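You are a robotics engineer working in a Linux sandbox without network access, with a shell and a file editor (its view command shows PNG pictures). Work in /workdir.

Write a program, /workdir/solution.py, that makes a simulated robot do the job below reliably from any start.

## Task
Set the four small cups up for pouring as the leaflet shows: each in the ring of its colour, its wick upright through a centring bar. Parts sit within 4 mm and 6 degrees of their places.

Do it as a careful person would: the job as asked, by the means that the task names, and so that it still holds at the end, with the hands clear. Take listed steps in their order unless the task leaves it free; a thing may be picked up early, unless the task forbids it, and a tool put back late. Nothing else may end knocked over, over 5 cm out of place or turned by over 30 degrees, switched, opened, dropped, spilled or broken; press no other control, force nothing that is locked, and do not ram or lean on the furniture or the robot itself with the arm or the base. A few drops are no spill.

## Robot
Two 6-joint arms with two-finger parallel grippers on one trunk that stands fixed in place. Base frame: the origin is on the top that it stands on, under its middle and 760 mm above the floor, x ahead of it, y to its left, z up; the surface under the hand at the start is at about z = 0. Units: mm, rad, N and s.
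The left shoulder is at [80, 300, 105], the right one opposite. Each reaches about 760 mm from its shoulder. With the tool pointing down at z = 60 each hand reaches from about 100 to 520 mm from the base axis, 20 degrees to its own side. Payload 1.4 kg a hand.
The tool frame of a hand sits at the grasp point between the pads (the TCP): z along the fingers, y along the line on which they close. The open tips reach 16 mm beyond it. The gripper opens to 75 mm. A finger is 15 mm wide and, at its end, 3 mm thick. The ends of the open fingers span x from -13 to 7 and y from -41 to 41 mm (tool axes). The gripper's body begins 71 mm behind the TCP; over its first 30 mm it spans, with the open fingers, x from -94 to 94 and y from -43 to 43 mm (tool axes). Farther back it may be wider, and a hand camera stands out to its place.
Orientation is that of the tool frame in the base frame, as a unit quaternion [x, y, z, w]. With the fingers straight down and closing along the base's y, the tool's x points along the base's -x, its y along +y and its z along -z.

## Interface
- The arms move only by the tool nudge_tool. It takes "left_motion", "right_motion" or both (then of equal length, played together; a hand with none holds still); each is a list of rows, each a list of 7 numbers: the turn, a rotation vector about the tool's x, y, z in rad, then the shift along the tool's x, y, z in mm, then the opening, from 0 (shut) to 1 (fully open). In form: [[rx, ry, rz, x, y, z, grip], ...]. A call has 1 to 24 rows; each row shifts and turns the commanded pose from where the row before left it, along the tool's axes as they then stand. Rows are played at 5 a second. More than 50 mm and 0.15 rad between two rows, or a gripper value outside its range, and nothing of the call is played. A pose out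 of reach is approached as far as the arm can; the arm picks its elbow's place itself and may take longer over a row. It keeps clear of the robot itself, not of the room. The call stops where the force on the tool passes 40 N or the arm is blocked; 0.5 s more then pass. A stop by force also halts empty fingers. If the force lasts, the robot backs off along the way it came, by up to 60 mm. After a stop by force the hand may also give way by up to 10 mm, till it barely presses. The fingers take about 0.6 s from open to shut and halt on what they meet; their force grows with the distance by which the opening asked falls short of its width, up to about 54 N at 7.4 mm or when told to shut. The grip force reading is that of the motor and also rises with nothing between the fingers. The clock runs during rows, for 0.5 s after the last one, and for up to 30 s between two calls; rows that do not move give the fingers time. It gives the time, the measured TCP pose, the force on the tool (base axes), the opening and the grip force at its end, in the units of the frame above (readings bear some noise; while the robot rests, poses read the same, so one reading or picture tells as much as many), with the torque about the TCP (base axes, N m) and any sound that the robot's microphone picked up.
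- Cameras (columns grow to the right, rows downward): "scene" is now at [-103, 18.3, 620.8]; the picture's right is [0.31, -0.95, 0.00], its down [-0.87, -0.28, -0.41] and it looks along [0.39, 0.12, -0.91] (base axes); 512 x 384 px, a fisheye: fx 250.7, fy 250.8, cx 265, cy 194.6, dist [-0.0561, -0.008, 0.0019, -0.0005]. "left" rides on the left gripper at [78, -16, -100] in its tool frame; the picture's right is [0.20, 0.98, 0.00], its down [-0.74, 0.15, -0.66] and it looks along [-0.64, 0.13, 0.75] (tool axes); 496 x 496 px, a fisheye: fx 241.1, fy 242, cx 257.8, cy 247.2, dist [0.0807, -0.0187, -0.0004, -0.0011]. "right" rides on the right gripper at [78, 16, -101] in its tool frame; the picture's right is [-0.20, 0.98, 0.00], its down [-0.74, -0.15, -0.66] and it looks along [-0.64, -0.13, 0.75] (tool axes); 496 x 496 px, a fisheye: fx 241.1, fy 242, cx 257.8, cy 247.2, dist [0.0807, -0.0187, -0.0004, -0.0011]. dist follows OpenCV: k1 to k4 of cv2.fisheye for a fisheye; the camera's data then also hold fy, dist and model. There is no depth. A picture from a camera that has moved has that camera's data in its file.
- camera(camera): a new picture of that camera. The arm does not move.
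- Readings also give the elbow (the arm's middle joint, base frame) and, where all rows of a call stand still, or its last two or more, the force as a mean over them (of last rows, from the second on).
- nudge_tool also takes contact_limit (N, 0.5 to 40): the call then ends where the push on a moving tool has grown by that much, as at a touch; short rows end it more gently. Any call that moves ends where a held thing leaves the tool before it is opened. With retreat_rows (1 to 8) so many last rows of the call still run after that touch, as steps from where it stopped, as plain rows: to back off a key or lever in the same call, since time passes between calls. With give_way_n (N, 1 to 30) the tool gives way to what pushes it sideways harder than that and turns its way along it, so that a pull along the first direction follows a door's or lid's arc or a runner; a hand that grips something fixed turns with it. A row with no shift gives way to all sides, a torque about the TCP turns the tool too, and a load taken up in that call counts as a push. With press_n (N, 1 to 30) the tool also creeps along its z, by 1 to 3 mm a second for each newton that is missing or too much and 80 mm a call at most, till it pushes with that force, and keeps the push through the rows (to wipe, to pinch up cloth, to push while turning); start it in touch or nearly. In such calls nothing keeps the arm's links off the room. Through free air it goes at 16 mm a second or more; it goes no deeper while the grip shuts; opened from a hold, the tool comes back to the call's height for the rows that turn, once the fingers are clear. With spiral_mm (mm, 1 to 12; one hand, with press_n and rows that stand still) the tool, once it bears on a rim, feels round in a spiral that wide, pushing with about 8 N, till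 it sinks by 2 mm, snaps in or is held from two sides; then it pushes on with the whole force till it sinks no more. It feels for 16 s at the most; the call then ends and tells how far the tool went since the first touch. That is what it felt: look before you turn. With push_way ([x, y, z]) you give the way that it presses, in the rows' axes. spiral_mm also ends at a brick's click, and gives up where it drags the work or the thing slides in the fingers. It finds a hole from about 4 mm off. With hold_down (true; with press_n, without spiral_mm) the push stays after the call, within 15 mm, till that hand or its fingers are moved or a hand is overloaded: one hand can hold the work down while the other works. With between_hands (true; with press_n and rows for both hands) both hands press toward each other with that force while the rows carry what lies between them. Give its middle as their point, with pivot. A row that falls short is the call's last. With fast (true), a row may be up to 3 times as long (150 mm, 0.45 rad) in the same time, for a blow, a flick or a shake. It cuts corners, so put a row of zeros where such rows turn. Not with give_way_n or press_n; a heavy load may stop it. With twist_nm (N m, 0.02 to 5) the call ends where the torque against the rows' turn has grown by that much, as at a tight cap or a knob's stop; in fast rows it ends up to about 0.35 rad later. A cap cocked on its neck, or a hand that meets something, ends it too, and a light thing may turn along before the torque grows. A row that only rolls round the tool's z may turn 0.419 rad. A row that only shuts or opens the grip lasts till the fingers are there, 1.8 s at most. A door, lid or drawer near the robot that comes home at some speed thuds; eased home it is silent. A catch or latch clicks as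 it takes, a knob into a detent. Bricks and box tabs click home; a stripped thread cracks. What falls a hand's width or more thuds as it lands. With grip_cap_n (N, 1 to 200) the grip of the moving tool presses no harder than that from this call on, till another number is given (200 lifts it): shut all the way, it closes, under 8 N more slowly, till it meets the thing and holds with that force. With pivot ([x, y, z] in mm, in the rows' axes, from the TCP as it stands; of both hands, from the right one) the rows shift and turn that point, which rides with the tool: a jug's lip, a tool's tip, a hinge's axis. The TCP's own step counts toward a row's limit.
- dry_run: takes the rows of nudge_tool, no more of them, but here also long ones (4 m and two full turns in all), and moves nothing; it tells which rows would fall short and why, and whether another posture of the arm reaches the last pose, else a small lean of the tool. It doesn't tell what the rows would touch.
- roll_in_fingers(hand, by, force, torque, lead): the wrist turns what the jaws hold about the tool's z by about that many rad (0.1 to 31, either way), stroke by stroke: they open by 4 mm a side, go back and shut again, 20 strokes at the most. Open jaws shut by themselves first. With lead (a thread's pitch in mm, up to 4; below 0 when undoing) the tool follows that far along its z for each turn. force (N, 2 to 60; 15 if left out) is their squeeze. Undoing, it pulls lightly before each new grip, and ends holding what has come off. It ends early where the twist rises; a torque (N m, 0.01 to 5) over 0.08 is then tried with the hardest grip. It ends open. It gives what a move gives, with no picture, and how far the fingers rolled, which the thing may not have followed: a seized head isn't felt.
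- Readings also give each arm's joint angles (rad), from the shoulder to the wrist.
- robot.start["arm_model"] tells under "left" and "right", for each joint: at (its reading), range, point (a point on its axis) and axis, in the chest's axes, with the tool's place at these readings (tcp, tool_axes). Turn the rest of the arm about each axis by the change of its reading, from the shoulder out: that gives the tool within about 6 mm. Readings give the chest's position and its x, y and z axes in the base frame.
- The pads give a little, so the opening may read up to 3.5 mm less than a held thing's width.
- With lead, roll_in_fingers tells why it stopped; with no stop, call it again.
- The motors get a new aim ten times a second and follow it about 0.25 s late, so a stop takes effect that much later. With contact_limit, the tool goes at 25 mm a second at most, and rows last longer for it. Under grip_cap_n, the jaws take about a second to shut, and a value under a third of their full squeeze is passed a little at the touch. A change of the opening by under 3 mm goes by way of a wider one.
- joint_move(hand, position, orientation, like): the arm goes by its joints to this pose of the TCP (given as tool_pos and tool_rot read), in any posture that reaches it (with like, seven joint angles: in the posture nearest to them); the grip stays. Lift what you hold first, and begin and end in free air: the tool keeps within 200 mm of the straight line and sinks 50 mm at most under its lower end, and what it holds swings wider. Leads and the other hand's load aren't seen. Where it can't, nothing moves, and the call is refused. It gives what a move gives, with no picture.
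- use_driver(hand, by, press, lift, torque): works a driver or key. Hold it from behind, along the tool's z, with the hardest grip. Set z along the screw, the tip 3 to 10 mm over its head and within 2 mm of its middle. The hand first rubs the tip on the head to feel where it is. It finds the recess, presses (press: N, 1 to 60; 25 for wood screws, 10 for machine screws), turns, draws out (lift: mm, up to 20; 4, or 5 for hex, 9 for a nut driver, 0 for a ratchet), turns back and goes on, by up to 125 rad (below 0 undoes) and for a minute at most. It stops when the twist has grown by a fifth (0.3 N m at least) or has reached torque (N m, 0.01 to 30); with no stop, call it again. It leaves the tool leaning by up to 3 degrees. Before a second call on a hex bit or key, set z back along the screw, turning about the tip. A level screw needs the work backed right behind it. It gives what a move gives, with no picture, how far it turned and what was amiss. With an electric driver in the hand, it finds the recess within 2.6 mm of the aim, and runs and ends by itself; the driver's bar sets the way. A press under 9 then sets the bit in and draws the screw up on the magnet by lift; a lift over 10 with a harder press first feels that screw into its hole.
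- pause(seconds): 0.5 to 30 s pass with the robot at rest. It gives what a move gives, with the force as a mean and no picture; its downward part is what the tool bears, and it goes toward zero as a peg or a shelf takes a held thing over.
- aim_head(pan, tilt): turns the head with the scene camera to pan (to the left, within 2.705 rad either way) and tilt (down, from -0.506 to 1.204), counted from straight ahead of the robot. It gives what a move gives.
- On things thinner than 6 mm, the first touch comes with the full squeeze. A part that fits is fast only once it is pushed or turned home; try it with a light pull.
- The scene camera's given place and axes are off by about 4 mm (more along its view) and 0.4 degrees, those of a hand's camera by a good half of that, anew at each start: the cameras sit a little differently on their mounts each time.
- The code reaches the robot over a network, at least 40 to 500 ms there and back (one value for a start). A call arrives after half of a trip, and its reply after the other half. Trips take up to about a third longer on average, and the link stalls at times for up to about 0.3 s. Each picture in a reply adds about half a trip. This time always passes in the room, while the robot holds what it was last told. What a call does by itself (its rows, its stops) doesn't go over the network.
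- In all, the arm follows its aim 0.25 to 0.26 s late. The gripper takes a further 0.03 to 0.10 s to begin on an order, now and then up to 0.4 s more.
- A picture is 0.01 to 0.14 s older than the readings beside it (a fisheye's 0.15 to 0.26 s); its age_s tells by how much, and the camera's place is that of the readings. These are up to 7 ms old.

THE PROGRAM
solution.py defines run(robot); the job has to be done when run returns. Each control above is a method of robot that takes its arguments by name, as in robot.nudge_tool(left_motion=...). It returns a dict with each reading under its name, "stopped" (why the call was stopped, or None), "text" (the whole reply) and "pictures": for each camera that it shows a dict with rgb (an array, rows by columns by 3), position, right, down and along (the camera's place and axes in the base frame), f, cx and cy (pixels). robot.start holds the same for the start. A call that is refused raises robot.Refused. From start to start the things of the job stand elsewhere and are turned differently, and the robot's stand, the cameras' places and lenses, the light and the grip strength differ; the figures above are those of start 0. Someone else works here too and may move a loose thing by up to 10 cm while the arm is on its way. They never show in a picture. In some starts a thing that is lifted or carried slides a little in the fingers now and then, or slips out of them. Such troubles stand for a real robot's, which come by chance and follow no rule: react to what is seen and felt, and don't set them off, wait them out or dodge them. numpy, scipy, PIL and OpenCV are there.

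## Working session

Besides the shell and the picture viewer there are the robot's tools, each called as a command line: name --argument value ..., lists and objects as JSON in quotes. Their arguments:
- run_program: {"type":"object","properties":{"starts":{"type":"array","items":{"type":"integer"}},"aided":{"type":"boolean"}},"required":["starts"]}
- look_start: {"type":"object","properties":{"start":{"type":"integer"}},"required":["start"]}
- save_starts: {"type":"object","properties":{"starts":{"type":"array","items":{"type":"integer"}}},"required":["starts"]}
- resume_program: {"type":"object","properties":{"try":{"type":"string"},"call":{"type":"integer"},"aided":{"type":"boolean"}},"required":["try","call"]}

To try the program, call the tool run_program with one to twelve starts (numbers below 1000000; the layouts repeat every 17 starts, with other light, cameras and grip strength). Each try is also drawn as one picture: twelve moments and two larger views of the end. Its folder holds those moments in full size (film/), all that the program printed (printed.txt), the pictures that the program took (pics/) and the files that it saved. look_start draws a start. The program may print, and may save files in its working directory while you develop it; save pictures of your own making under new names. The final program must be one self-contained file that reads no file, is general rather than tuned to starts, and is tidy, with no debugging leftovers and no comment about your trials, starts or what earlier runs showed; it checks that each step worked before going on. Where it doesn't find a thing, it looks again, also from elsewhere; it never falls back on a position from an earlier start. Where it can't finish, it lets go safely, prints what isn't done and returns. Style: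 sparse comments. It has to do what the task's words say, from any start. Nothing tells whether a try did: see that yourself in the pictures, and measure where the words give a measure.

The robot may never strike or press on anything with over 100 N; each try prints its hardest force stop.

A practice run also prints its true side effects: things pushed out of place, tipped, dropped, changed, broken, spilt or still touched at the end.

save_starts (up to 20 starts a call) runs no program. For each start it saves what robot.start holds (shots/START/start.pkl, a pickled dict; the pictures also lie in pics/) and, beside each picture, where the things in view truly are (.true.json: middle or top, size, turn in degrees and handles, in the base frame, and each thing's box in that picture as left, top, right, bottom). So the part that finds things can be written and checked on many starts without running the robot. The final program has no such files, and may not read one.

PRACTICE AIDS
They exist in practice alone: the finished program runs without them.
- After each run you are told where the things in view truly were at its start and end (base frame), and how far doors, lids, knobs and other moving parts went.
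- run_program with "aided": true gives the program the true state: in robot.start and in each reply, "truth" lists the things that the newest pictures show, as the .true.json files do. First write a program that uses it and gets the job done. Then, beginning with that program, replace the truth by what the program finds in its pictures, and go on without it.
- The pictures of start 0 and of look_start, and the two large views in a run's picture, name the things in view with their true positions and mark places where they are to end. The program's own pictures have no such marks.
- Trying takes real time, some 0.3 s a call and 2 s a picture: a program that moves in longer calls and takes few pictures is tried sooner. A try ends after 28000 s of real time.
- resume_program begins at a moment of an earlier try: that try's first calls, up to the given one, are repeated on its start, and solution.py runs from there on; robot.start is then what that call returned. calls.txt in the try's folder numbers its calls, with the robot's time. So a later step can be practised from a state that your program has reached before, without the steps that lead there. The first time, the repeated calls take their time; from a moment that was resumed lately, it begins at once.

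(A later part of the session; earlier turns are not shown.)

```bash
cd /workdir; cat src/c_things.py src/d_arm.py
```

```text
# ---------------------------------------------------------------- things

def grasps_at(point, pitches, contact, price):
    """Tool poses in a thing's frame that put a point of the tool on a point of the thing, and their prices."""
    return tool_pose(point, 0, pitches) @ shift(-np.asarray(contact, float)), np.full(len(pitches), price)


def joined(*tables):
    return tuple(map(np.concatenate, zip(*tables)))


class Thing:
    """A model: middle, hull, resting poses, a coarse score in a picture and edges for a fine fit.

    A loose thing also has grasps with prices, turns that leave it the same, skews that closing jaws take up,
    openings before and after a grip, the grip's force, its place in a ring, the height to hover over that, the
    number and slant of the views that show it there, and stays: ways to let go of it, each with how it then lies.
    """
    rests = np.eye(4)[None]
    turns = turn(Z, np.arange(0, 360, 15))
    spread = np.array([4, 4, 0, 8, 8, 10])
    sides, slant, skews = 1, 42, (0,)
    T, sure, ring, tries = None, False, None, 0

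    @property
    def centre(self):
        return apply(self.T, self.middle)

    @property
    def outline(self):
        return apply(self.T, self.hull)

    def squared(self, T):
        """The pose of a leaning round thing, turned about its own axis until its y is level."""
        return T @ turn(Z, heading(T[2, :2])) if T[2, 2] < 0.995 and len(self.turns) > 2 else T

    def likelihood(self, T):
        up = T[..., 2, None, :3]
        return -0.06 * ramp(angle(up, self.rests[:, 2, :3]).min(-1), 0, 10)


def facing(T, view):
    """Round things turned about their own z so that x points toward the camera, and the camera in that frame."""
    eye = ((view.eye - T[:, :3, 3])[:, None] @ T[:, :3, :3])[:, 0]
    return T @ turn(Z, heading(eye)), np.c_[np.hypot(eye[:, 0], eye[:, 1]), np.zeros(len(eye)), eye[:, 2]]


class Jig(Thing):
    name, seed, middle, spread = "jig", "green", np.zeros(3), np.array([6, 6, 0, 0, 0, 5])
    rings = {colour: RING_STEP * np.array([*corner, 0]) for colour, corner in RINGS.items()}
    hull = box((-JIG_HALF, -JIG_HALF, -JIG_TOP), (JIG_HALF, JIG_HALF, 0), 64)
    spots = rings["green"] + circle(24) * (RING_R - 4)

    def score(self, view, T):
        found = [view.probe(colour, apply(T, at + circle(12) * (RING_R - 4))) for colour, at in self.rings.items()]
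        (inner, seen), (outer, also) = (view.probe("shade", apply(T, np.vstack([at + circle(10) * r for at in self.rings.values()])))
                                        for r in (POCKET_R - 3, POCKET_R + 5))
        pockets = (np.tanh(inner - outer) * seen * also).mean(-1)
        return 0.6 * np.mean([(value * seen).mean(-1) for value, seen in found], 0) + 0.5 * pockets

    def edges(self, eye):
        out, sides = circle(40), np.repeat([X, -X, Y, -Y], 12, 0)
        border = (JIG_HALF - 0.4) * (sides + np.cross(Z, sides) * np.tile(np.linspace(-0.85, 0.85, 12), 4)[:, None])
        groups = [(border - 0.4 * Z, np.cross(Z, sides), sides, None, 0.4)]
        for colour, at in self.rings.items():
            groups += [(at + out * RING_R, np.cross(Z, out), out if colour in ("orange", "green") else -out, "wood", 1.0),
                       (at + out * RIM_R - RIM_Z * Z, np.cross(Z, out), out, "shade", 0.3)]
        return groups


class Board(Thing):
    name, seed, middle, spread = "board", "slate", np.zeros(3), np.array([15, 15, 0, 0, 0, 8])
    hull = box((*-BOARD_HALF, -BOARD_TOP), (*BOARD_HALF, 0), 70)
    spots = grid(np.linspace(-0.8, 0.8, 5), np.linspace(-0.8, 0.8, 5), [0]) * [*BOARD_HALF, 0]
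    out = np.repeat([X, -X, Y, -Y], 14, 0)
    border = (out + np.cross(Z, out) * np.tile(np.linspace(-0.92, 0.92, 14), 4)[:, None]) * [*BOARD_HALF, 0]

    def score(self, view, T):
        inner, seen = view.probe("slate", apply(T, np.vstack([self.border[::2] - 7 * self.out[::2], self.spots])))
        outer, also = view.probe("slate", apply(T, self.border[::2] + 9 * self.out[::2]))
        return ((1.5 * inner - 0.5) * seen).mean(-1) - 0.7 * (outer * also).mean(-1)

    def edges(self, eye):
        return [(self.border, np.cross(Z, self.out), self.out, "slate", 1.0)]


class Cup(Thing):
    middle = CUP_H / 2 * Z
    taper = (CUP_MOUTH - CUP_FOOT) / CUP_H
    rests = turn(Y, [0, 0, 83, 83, 83, 180, 17, 57])
    hull = np.vstack([circle(20) * r + h * Z for r, h in
                      np.linspace((CUP_FOOT + 0.4, 0), (CUP_MOUTH + 0.4, CUP_H), 4)])
    spots = hull[20:60]
    bead = np.stack([np.roll(circle(24), k, 0) * r + h * Z for k in (0, 1) for r in (CUP_MOUTH - 1, CUP_MOUTH + 1)
                     for h in (CUP_H - 2, CUP_H)], 1)
    grasps, prices = joined(*[grasps_at(height * Z, np.arange(-180, 180, 7.5), [-3, 0, 0], price)
                              for height, price in ((47, 0), (36, 0.4), (22, 1.5))])
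    opening, parting, force = FULL, FULL, 2.5
    place, hover = -POCKET * Z, POCKET + 12
    stays = [(R, R) for R in (np.eye(4), *turn(Z, np.arange(0, 360, 45)) @ turn(Y, 83))]
    least_score, least_support = 0.25, 0.44

    def __init__(self, colour):
        self.colour = self.seed = colour
        self.name = colour + " cup"

    def wall(self, degrees, height):
        out = spin(turn(Z, degrees), X)
        return out * (CUP_FOOT + self.taper * height)[..., None] + height[..., None] * Z, unit(out - self.taper * Z)

    def score(self, view, T):
        T, eye = facing(T, view)
        P, normal = self.wall(*grid([-70, -42, -14, 14, 42, 70], [5, 21, 38, 54]).T)
        tint, seen = view.probe(self.colour, apply(T, P))
        wall = np.maximum(dot(unit(eye[:, None] - P), normal), 0) * (tint - 0.45) * seen
        above = eye[:, 2, None, None] > CUP_H / 2
        P = np.vstack([circle(8), circle(3) * 0.4]) * np.where(above, CUP_MOUTH - 4, CUP_FOOT - 4) + above * CUP_H * Z
        pale, seen = view.probe("pale", apply(T, P))
        end = np.abs(unit(eye[:, None] - P)[..., 2]) * (pale - 0.6) * seen
        return 2.5 * wall.mean(-1) + end.mean(-1) * np.where(above[:, 0, 0], 0.9, 0.5)

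    def edges(self, eye):
        out = circle(44)
        along = np.cross(Z, out)
        limit = (CUP_FOOT + self.taper * eye[2]) / (np.hypot(*eye[:2]) + 1e-6)
        front = out @ unit(eye * [1, 1, 0]) > limit + 0.08
        back = out @ unit(eye * [1, 1, 0]) < limit - 0.08
        bead = out * CUP_MOUTH + (CUP_H - CUP_BEAD) * Z
        side = unit(np.cross(eye - bead, along))
        side *= np.sign(dot(side, out * np.sign(eye[2] - CUP_H) - front[:, None] * Z))[:, None]
        rim, foot = bead + CUP_BEAD * side, out * CUP_FOOT
        groups = [(rim[front], along[front], -side[front], self.colour, 1.0),
                  (foot[front], along[front], -Z, self.colour, 0.7)]
        if eye[2] > CUP_H:
            groups.append((rim[~front], along[~front], side[~front], None, 1.0))
        if eye[2] < 0:
            groups.append((foot[back], along[back], out[back], None, 0.7))
        if abs(limit) < 0.8:
            P, normal = self.wall(*grid(heading(eye) + np.degrees(np.arccos(limit)) * np.array([-1, 1]),
                                        np.linspace(4, 50, 9)).T)
            groups.append((P, unit(Z + self.taper * normal), normal, self.colour, 1.0))
        return groups


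class Wick(Thing):
    name, seed, middle = "wick", "thin", WICK_H / 2 * Z
    rests = turn(Y, [0, 0, 0, 95.7])
    spots = np.linspace(10, WICK_H, 20)[:, None] * Z
    hull = np.vstack([circle(12) * TAB_R, *[circle(3) * WICK_R + P for P in spots[::-2]]])
    grasps, prices = joined(grasps_at(73 * Z, np.arange(-30, 61, 5), [2, 0, 8], 0),
                            grasps_at(80 * Z, np.arange(-60, 61, 7.5), [2, 0, 11], 1),
                            grasps_at(28 * Z, np.r_[-80:-34:5, 35:81:5], [2, 0, 12.8], 1))
    opening, parting, force = 24, 20, 12
    sides, slant = 2, 62
    place, hover = (CUP_FLOOR - POCKET) * Z, CUP_H + 8
    stays = [(np.eye(4), np.eye(4))]
    least_score, least_support = 0.45, 0.45

    def score(self, view, T):
        T, eye = facing(T, view)
        stem = np.r_[np.linspace(12, WICK_H - 2, 12), WICK_H + 5, WICK_H + 9][:, None] * Z
        gap = (WICK_R + 2.2 * np.linalg.norm(eye, axis=1) / view.focal[0])[:, None, None] * Y
        middle, seen = view.probe(view.rgb, apply(T, stem))
        sides = [view.probe(view.rgb, apply(T, stem + k * gap))[0] for k in (-1, 1)]
        line = (np.tanh(ridge(middle, *sides) / 0.16) - 0.15) * seen
        inner, seen = view.probe(view.rgb, apply(T, circle(8) * (TAB_R - 3)))
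        outer = view.probe(view.rgb, apply(T, circle(8) * (TAB_R + 3)))[0]
        tab = np.tanh(np.linalg.norm(inner - outer, axis=-1) / (outer.mean(-1) + 25) / 0.2) * seen
        return 0.8 * line[:, :12].mean(-1) - 0.15 * line[:, 12:].mean(-1) + 0.35 * np.sort(tab)[:, :6].mean(-1)

    def edges(self, eye):
        across, out = unit(np.cross(eye, Z)), circle(24)
        return [(np.linspace(14, WICK_H - 3, 24)[:, None] * Z, Z, across, "ridge", 1.0),
                (WICK_H * Z[None] - unit(eye * [1, 1, 0]) * WICK_R / 2, across, Z, None, 3.0),
                (out * TAB_R + 0.3 * Z, np.cross(Z, out), out, None, 0.6)]


class Bar(Thing):
    name, seed, middle = "bar", "wood spots", np.array([0, 0, 6.0])
    rests = turn(X, [0, 0, 0, 0, 90, 180])
    spots = grid(np.linspace(-34, 34, 18), [-3, 3], [7])
    profile = np.array([[-BAR_L, 0, BAR_H], [BAR_L, 0, BAR_H], [BAR_L, 0, BOSS_H], [BOSS_L, 0, BOSS_H],
                        [BOSS_L, 0, 0], [-BOSS_L, 0, 0], [-BOSS_L, 0, BOSS_H], [-BAR_L, 0, BOSS_H]])
    hull = np.vstack([grid(np.linspace(-BAR_L, BAR_L, 9), [-BAR_W, BAR_W], [BOSS_H, BAR_H]),
                      grid(np.linspace(-BOSS_L, BOSS_L, 7), [-BAR_W, BAR_W], [0])])
    turns = turn(Z, [0, 180])
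    grasps, prices = joined(*[grasps_at([5 + 8.5 * np.tan(np.radians(pitch)) + aside, 0, 2], [pitch],
                                        [7 if pitch >= 0 else 5.5, 0, 16 if pitch >= 0 else 18], abs(aside) / 12)
                              for pitch in np.arange(-10, 46, 5) for aside in (0, -14, 12, -28, 20)])
    edgewise = grasps_at([-3, 0, 1], np.arange(0, 41, 8), [7, 0, 16], 0.5)
    grasps, prices = joined((grasps, prices), *[(shift(6 * Z) @ R @ G, price) for R, (G, price) in zip(
        turn(X, -90) @ turns, [edgewise] * 2)])
    opening, parting, force = 32, 25, 15
    skews = 0, -15, 15
    place, hover = (CUP_H - POCKET - BOSS_H) * Z, WICK_H + CUP_FLOOR + BOSS_H - CUP_H + 9
    stays = [(R @ turn(X, tip), R) for R in turn(Z, np.arange(0, 360, 30)) for tip in (0, 33)]
    least_score, least_support = 0.5, 0.42

    def score(self, view, T):
        eye = unit(((view.eye - apply(T, self.middle))[:, None] @ T[:, :3, :3]))
        across = unit(np.cross(eye, X))
        blur = 1.6 * np.linalg.norm(view.eye - T[:, :3, 3], axis=1)[:, None, None] / view.focal[0] + 0.5
        half = (np.abs(across) @ [0, BAR_W, 4.8])[..., None]
        axis = np.linspace(-32, 32, 8)[:, None] * X + 6.3 * Z
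        ends = np.array([[-1], [1]]) * X
        stretch = blur / np.maximum(np.linalg.norm(eye[..., 1:], axis=-1, keepdims=True), 0.3) + 3 * np.abs(eye[..., :1])
        steps = []
        for P, out, gap in ((axis + across * half, across, blur), (axis - across * half, -across, blur),
                            (ends * BAR_L + 7 * Z, ends, stretch)):
            inner, seen = view.probe("wood", apply(T, P - gap * out))
            outer, also = view.probe("wood", apply(T, P + gap * out))
            steps.append((np.tanh(2 * (inner - outer)) * seen * also).mean(-1))
        face = np.where(eye[..., 2:] > 0, BAR_H, 0) * Z
        shade, seen = view.probe("shade", apply(T, face + np.array([0, -10, 10])[:, None] * X))
        hole = np.tanh(shade[:, 0] - shade[:, 1:].max(-1)) * seen.min(-1) * ramp(np.abs(eye[:, 0, 2]), 0.1, 0.4)
        return 0.2 * (steps[0] + steps[1]) + 0.2 * np.minimum(steps[0], steps[1]) + 0.25 * steps[2] + 0.3 * hole

    def edges(self, eye):
        corners = self.profile
        runs = np.roll(corners, -1, 0) - corners
        normals = unit(np.cross(runs, Y))
        lines = [(corner + k * BAR_W * Y, run, normal, k * Y)
                 for corner, run, normal in zip(corners, runs, normals) for k in (-1, 1)]
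        lines += [(corners[i] - BAR_W * Y, 2 * BAR_W * Y, normals[i], normals[i - 1]) for i in (0, 1, 2, 4, 5, 7)]
        rows = []
        for start, run, first, second in lines:
            count = int(np.ceil(np.linalg.norm(run) / 3.5))
            rows += [(start + run * (i + 0.5) / count, unit(run), first, second) for i in range(count)]
        P, along, first, second = np.swapaxes(rows, 0, 1)
        sight = unit(eye - P)
        way = np.abs(P + np.arange(2, 20, 2)[:, None, None] * sight - BAR_H * Z)
        sunk = (P + np.arange(2, 20, 2)[:, None, None] * sight)[..., 2] < BAR_H
        hidden = (sunk & (way[..., 1] < BAR_W) & (way[..., 0] < BAR_L)
                  & (way[..., 2] < np.where(way[..., 0] < BOSS_L, BAR_H, BAR_H - BOSS_H))).any(0)
        one, two = dot(sight, first), dot(sight, second)
        outline = (one * two < 0) & ~hidden
        crease = (np.minimum(one, two) > 0.2) & ~hidden
        out = circle(14)
        groups = [(P[outline], along[outline], (first + second)[outline], cue, weight) for cue, weight in (("wood", 0.3), (None, 0.7))]
        groups.append((P[crease], along[crease], first[crease], None, 0.3))
        if abs(unit(eye - self.middle)[2]) > 0.25:
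            hole = out * HOLE_R + BAR_H * Z if eye[2] > 0 else out * FUNNEL_R
            groups.append((hole, np.cross(Z, out), out, "shade", 0.8))
        return groups


class Fingers(Thing):
    """The outer edges and ends of the open fingers, by which a camera's place on its hand is found."""
    middle = np.zeros(3)
    edge = np.linspace([8.4, 38.6, 13], [8.4, 43.2, -12], 12)
    end = np.array([[5.6, 39.0, 16]])

    def edges(self, eye):
        along = unit(self.edge[-1] - self.edge[0])
        return [group for k in (1, -1) for group in (
            (self.edge * [1, k, 1], along * [1, k, 1], k * Y, "shade", 1.0),
            (self.end * [1, k, 1], Y, Z, "shade", 4.0))]
# ---------------------------------------------------------------- arms

class Setback(Exception):
    """A step did not work; the job goes on from what the cameras show."""


class Arm:
    """An arm whose readings are corrected by a calibration and whose commands run ahead of its friction."""

    def __init__(self, robot, hand):
        self.robot, self.hand = robot, hand
        self.chain = Chain(robot.start, hand)
        self.mount = MOUNTS[hand]
        self.errors = np.array([np.zeros(6), np.zeros(6), GIVE])
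        self.gains = np.array([-np.ones(6), np.ones(6)])
        self.opening = FULL
        self.read(robot.start)
        self.command = self.reading
        self.home = self.chain.inverse(tool_pose(self.chain.base + [20, 250 * SIDE[hand], 215], 85 * SIDE[hand], 20))
        self.other, self.adrift, self.caution = None, False, 10

    def read(self, reply):
        self.reading = np.array(reply[self.hand + "_joint angles"])[JOINTS]
        self.width = reply[self.hand + "_width"]

    def load(self, q):
        T, points, axes = self.chain.links(q)
        return dot(np.cross(apply(T, [-30, 0, -110])[..., None, :] - points, -Z), axes) / 400

    def bend(self, q, errors=None):
        """True joint angles minus the motors' ones: an offset and a sag under the hand's weight."""
        offset, sag, _ = self.errors if errors is None else errors
        return offset + sag * self.load(q)

    def motors_for(self, q):
        return q - self.bend(q - self.bend(q))

    @property
    def motors(self):
        return self.reading + self.errors[2] * (self.command - self.reading)

    @property
    def joints(self):
        return self.motors + self.bend(self.motors)

    @property
    def tool(self):
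        return self.chain.forward(self.joints)

    @property
    def holds(self):
        return self.width > self.opening + 0.7

    def clearance(self, q):
        """How far the hand and wrist stay from the rest of the robot, with the other arm at home."""
        T, points, _ = self.chain.links(q)
        hand = apply(T, BALLS[:, :3] * [1, SIDE[self.hand], 1])
        balls, radii = np.concatenate([hand, points[..., 3:5, :]], -2), np.r_[BALLS[:, 3], 52, 52]
        rods = MAST + [(*self.other.chain.links(self.other.home - self.other.errors[0])[1][1:3], 56)]
        rods += [(arm.chain.base + [0, 73, 35], arm.chain.base + [0, -73, 35], 41) for arm in (self, self.other)]
        own = gap(hand, points[..., 1:2, :], points[..., 2:3, :]) - BALLS[:, 3] - 45
        return np.min([own.min(-1)] + [(gap(balls, a, b) - radii - radius).min(-1) for a, b, radius in rods], 0)

    def solve(self, T):
        """Joint angles for tool poses, and their margin to the limits, a stretched elbow and the robot itself."""
        q = self.chain.inverse(T)
        motors = q - self.errors[0]
        margin = np.array(np.min([self.chain.margin(motors) - 0.04, self.chain.margin(q), np.nan_to_num(q[..., 2]) - 0.42], 0))
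        some = margin > -0.1
        if some.any():
            margin[some] = np.minimum(margin[some], (self.clearance(motors[some]) - self.caution) / 100)
        return q, margin

    def outline(self, q):
        """Convex parts that cover the whole arm."""
        T, points, _ = self.chain.links(q)
        points[0] = self.chain.base
        ball = 52 * unit(box((-1, -1, -1), (1, 1, 1), 1))
        links = [np.vstack([a + ball, b + ball]) for a, b in zip(points, points[1:])]
        return links + [apply(T, P) for P in hand_parts(self.hand, self.width)]

    def play(self, rows, **options):
        for first in range(0, len(rows), 24):
            try:
                reply = self.robot.nudge_tool(**{self.hand + "_motion": rows[first:first + 24]}, **options)
            except self.robot.Refused as refusal:
                self.adrift = True
                raise Setback(refusal)
            self.read(reply)
            if reply["stopped"]:
                self.command = self.reading
                raise Setback(f"the {self.hand} arm stopped: {reply['stopped']}")
            if "out of reach" in reply["text"]:
                self.command, self.adrift, self.caution = self.reading, True, min(self.caution + 3, 19)
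                raise Setback(f"the {self.hand} arm fell short")

    def anchor(self):
        """After a row that fell short the commanded pose is unknown; a move to where the hand is settles it."""
        self.command, T = self.reading, self.chain.forward(self.reading)
        with suppress(self.robot.Refused):
            self.read(self.robot.joint_move(hand=self.hand, position=T[:3, 3].tolist(), like=np.insert(self.reading, 2, 0).tolist(),
                                            orientation=Rotation.from_matrix(T[:3, :3]).as_quat().tolist()))
            self.adrift = False

    def grip(self, *openings, **options):
        self.opening = openings[-1]
        self.play([[0] * 6 + [float(opening / FULL)] for opening in openings], **options)

    def release(self, opening):
        """Opens by small steps at first, so that nothing springs away."""
        self.grip(*np.minimum(self.width + np.array([3.5, 7, 10.5, 15, FULL, FULL]), max(opening, self.width)))

    def spaced(self, path, step):
        """Joint angles along a path, about step mm apart and closer at its ends."""
        T = self.chain.forward(path)
        lengths = np.maximum(np.linalg.norm(np.diff(T[:, :3, 3], axis=0), axis=1),
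                             330 * np.abs(np.diff(path, axis=0)).max(1))
        way = np.r_[0, np.cumsum(lengths + 1e-6)]
        t = np.linspace(0, 1, int(np.ceil(way[-1] / step)) + 1)
        t = 0.4 * t + 0.6 * t * t * (3 - 2 * t)
        return np.stack([np.interp(t * way[-1], way, column) for column in path.T], 1)

    def move(self, *legs, opening=None):
        """Follows legs, each true joint angles and a step in mm a row, slowing between them."""
        if self.adrift:
            self.anchor()
        legs = [leg for leg in legs if len(leg[0])] or [(self.joints, 10)]
        at, lead, commands = self.motors, self.command - self.motors, [self.command]
        for path, step in legs:
            aims = self.spaced(np.vstack([at, self.motors_for(np.atleast_2d(path))]), step)
            moving = np.ptp(aims, axis=0) > 0.0012
            friction = LEAD[0] + LEAD[1] * np.abs(self.load(aims))
            lead = np.clip(lead, *0.6 * self.gains * friction[0])
            for i, way in enumerate(np.diff(aims, axis=0) * moving):
                lead = np.select([way < 0, way > 0], self.gains * friction[i + 1], lead)
                commands += [at + np.clip(lead, *0.8 * self.gains * friction[0])] * (i == 0) + [aims[i + 1] + lead]
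            at = aims[-1]
        self.opening = self.opening if opening is None else opening
        self.command = commands[-1]
        self.play(self.rows(commands + commands[-1:]))
        felt = np.clip((self.command - self.motors) / friction[-1], -1.9, 1.9)
        self.gains += 0.55 * (felt - self.gains) * [way < 0, way > 0]

    def rows(self, commands):
        rows = []
        for a, b in zip(commands, commands[1:]):
            for parts in range(1, 9):
                T = self.chain.forward(np.linspace(a, b, parts + 1))
                D = inv(T[:-1]) @ T[1:]
                steps = np.c_[rotvec(D), D[:, :3, 3], np.full(parts, self.opening / FULL)]
                if np.linalg.norm(steps[:, :3], axis=1).max() < 0.147 and np.linalg.norm(steps[:, 3:6], axis=1).max() < 49:
                    break
            rows += steps.tolist()
        return rows

    def line(self, target):
        """Joint angles on the straight way to a tool pose."""
        T = self.tool
        t = np.linspace(0, 1, 7)[1:, None]
        way = pose(t * rotvec(target @ inv(T))) @ pose(rotvec(T))
        way[:, :3, 3] = T[:3, 3] + t * (target - T)[:3, 3]
        q, margin = self.solve(way)
        if margin.min() < -0.04:
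            raise Setback(f"out of the {self.hand} arm's reach")
        return q

    def miss(self, target, point):
        return apply(self.tool, point) - apply(target, point)

    def aim(self, target, point, tolerance):
        """Small moves until a point of the tool is where the target pose puts it, or rests just above that."""
        for count in range(6):
            if count == 2:
                target = shift(np.clip(self.miss(target, point)[2], 0, 4) * Z) @ target
            if np.linalg.norm(self.miss(target, point) * [1, 1, 0.6]) < tolerance + 0.1 * count:
                return
            self.move((self.line(target), 8))

    def rise(self, T, heights, way=Z, point=np.zeros(3), aside=0):
        """Joint angles above a tool pose, as far as the arm reaches; where it must, the tool leans out about a point."""
        leans = np.arange(0, 56, 1.5)
        side = np.cross(unit((T[:3, 3] - self.chain.base) * [1, 1, 0]), Z)
        q, margin = self.solve(shift(heights[:, None] * way + aside)[:, None] @ about(apply(T, point), turn(side, leans)) @ T)
        path, lean = [], 0
        for options, fits in zip(q, margin > np.minimum(heights / 600 - 0.02, 0.05)[:, None]):
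            if not fits[lean:lean + 8].any():
                break
            lean += np.argmax(fits[lean:])
            path.append(options[lean])
        return np.reshape(path, (-1, 6))

    def ascent(self, T, heights):
        """Like rise, but slanting away from the arm's base where the hand would else come too near the arm."""
        out = unit((T[:3, 3] - self.chain.base) * [1, 1, 0])
        paths = [self.rise(T, heights, aside=slope * np.maximum(heights - 20, 0)[:, None] * out) for slope in (0, 0.3, 0.6)]
        return max(paths, key=lambda path: min(len(path), np.sum(T[2, 3] + heights < 200)))

    def look(self):
        view = View(self.robot.camera(camera=self.hand)["pictures"][self.hand], self.tool @ self.mount)
        return view, view.without([apply(self.tool, P) for P in hand_parts(self.hand, self.width)[:4]], 3)


def whitening(fit, eye):
    """Weighs a pose's error, taken in its own frame, by the spread of its fit and the sway of the camera."""
    axes = np.kron(np.eye(2), fit.T[:3, :3])
    sway = 0.0025 * np.vstack([np.cross(np.eye(3), fit.T[:3, 3] - eye).T, np.eye(3)])
    spread = 2 * inv(fit.information) + sway @ sway.T + np.diag([0.3] * 3 + [0] * 3)
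    return np.linalg.cholesky(inv(axes.T @ spread @ axes)).T


def calibrate(arms, shots, jig):
    """Fits both arms' errors and the jig's pose to pictures of the jig.

    shots holds for each arm: readings, commands, and the jig's fit in the camera's frame with its whitening.
    """
    spread = np.r_[[0.04] * 6, 0.001, 0.015, 0.015, 0.035, 0.015, 0.005, 0.1, [0.04] * 3, 0.08, 0.08, [0.005] * 3, [0.6] * 3]

    def unpack(x):
        fitted = []
        for arm, v in zip(arms, x[3:].reshape(len(arms), -1) * spread):
            fitted.append((arm.errors + v[:18].reshape(3, 6), about(12 * Z, pose(v[18:21], v[21:])) @ arm.mount))
        return shift([6 * x[0], 6 * x[1], 0]) @ jig @ turn(Z, 2 * x[2]), fitted

    def residuals(x):
        T, fitted = unpack(x)
        parts = [x]
        for arm, (errors, mount), own in zip(arms, fitted, shots):
            reading, command, seen, whiten = map(np.array, zip(*own))
            q = reading + errors[2] * (command - reading)
            miss = inv(T) @ arm.chain.forward(q + arm.bend(q, errors)) @ mount @ seen
            parts.append((whiten @ np.c_[miss[:, :3, 3], rotvec(miss)][..., None]).ravel())
        return np.concatenate(parts)

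    result = least_squares(residuals, np.zeros(3 + len(arms) * len(spread)), loss="soft_l1", f_scale=3)
    jig, fitted = unpack(result.x)
    for arm, (errors, mount) in zip(arms, fitted):
        arm.errors, arm.mount = errors, mount
    return jig
```

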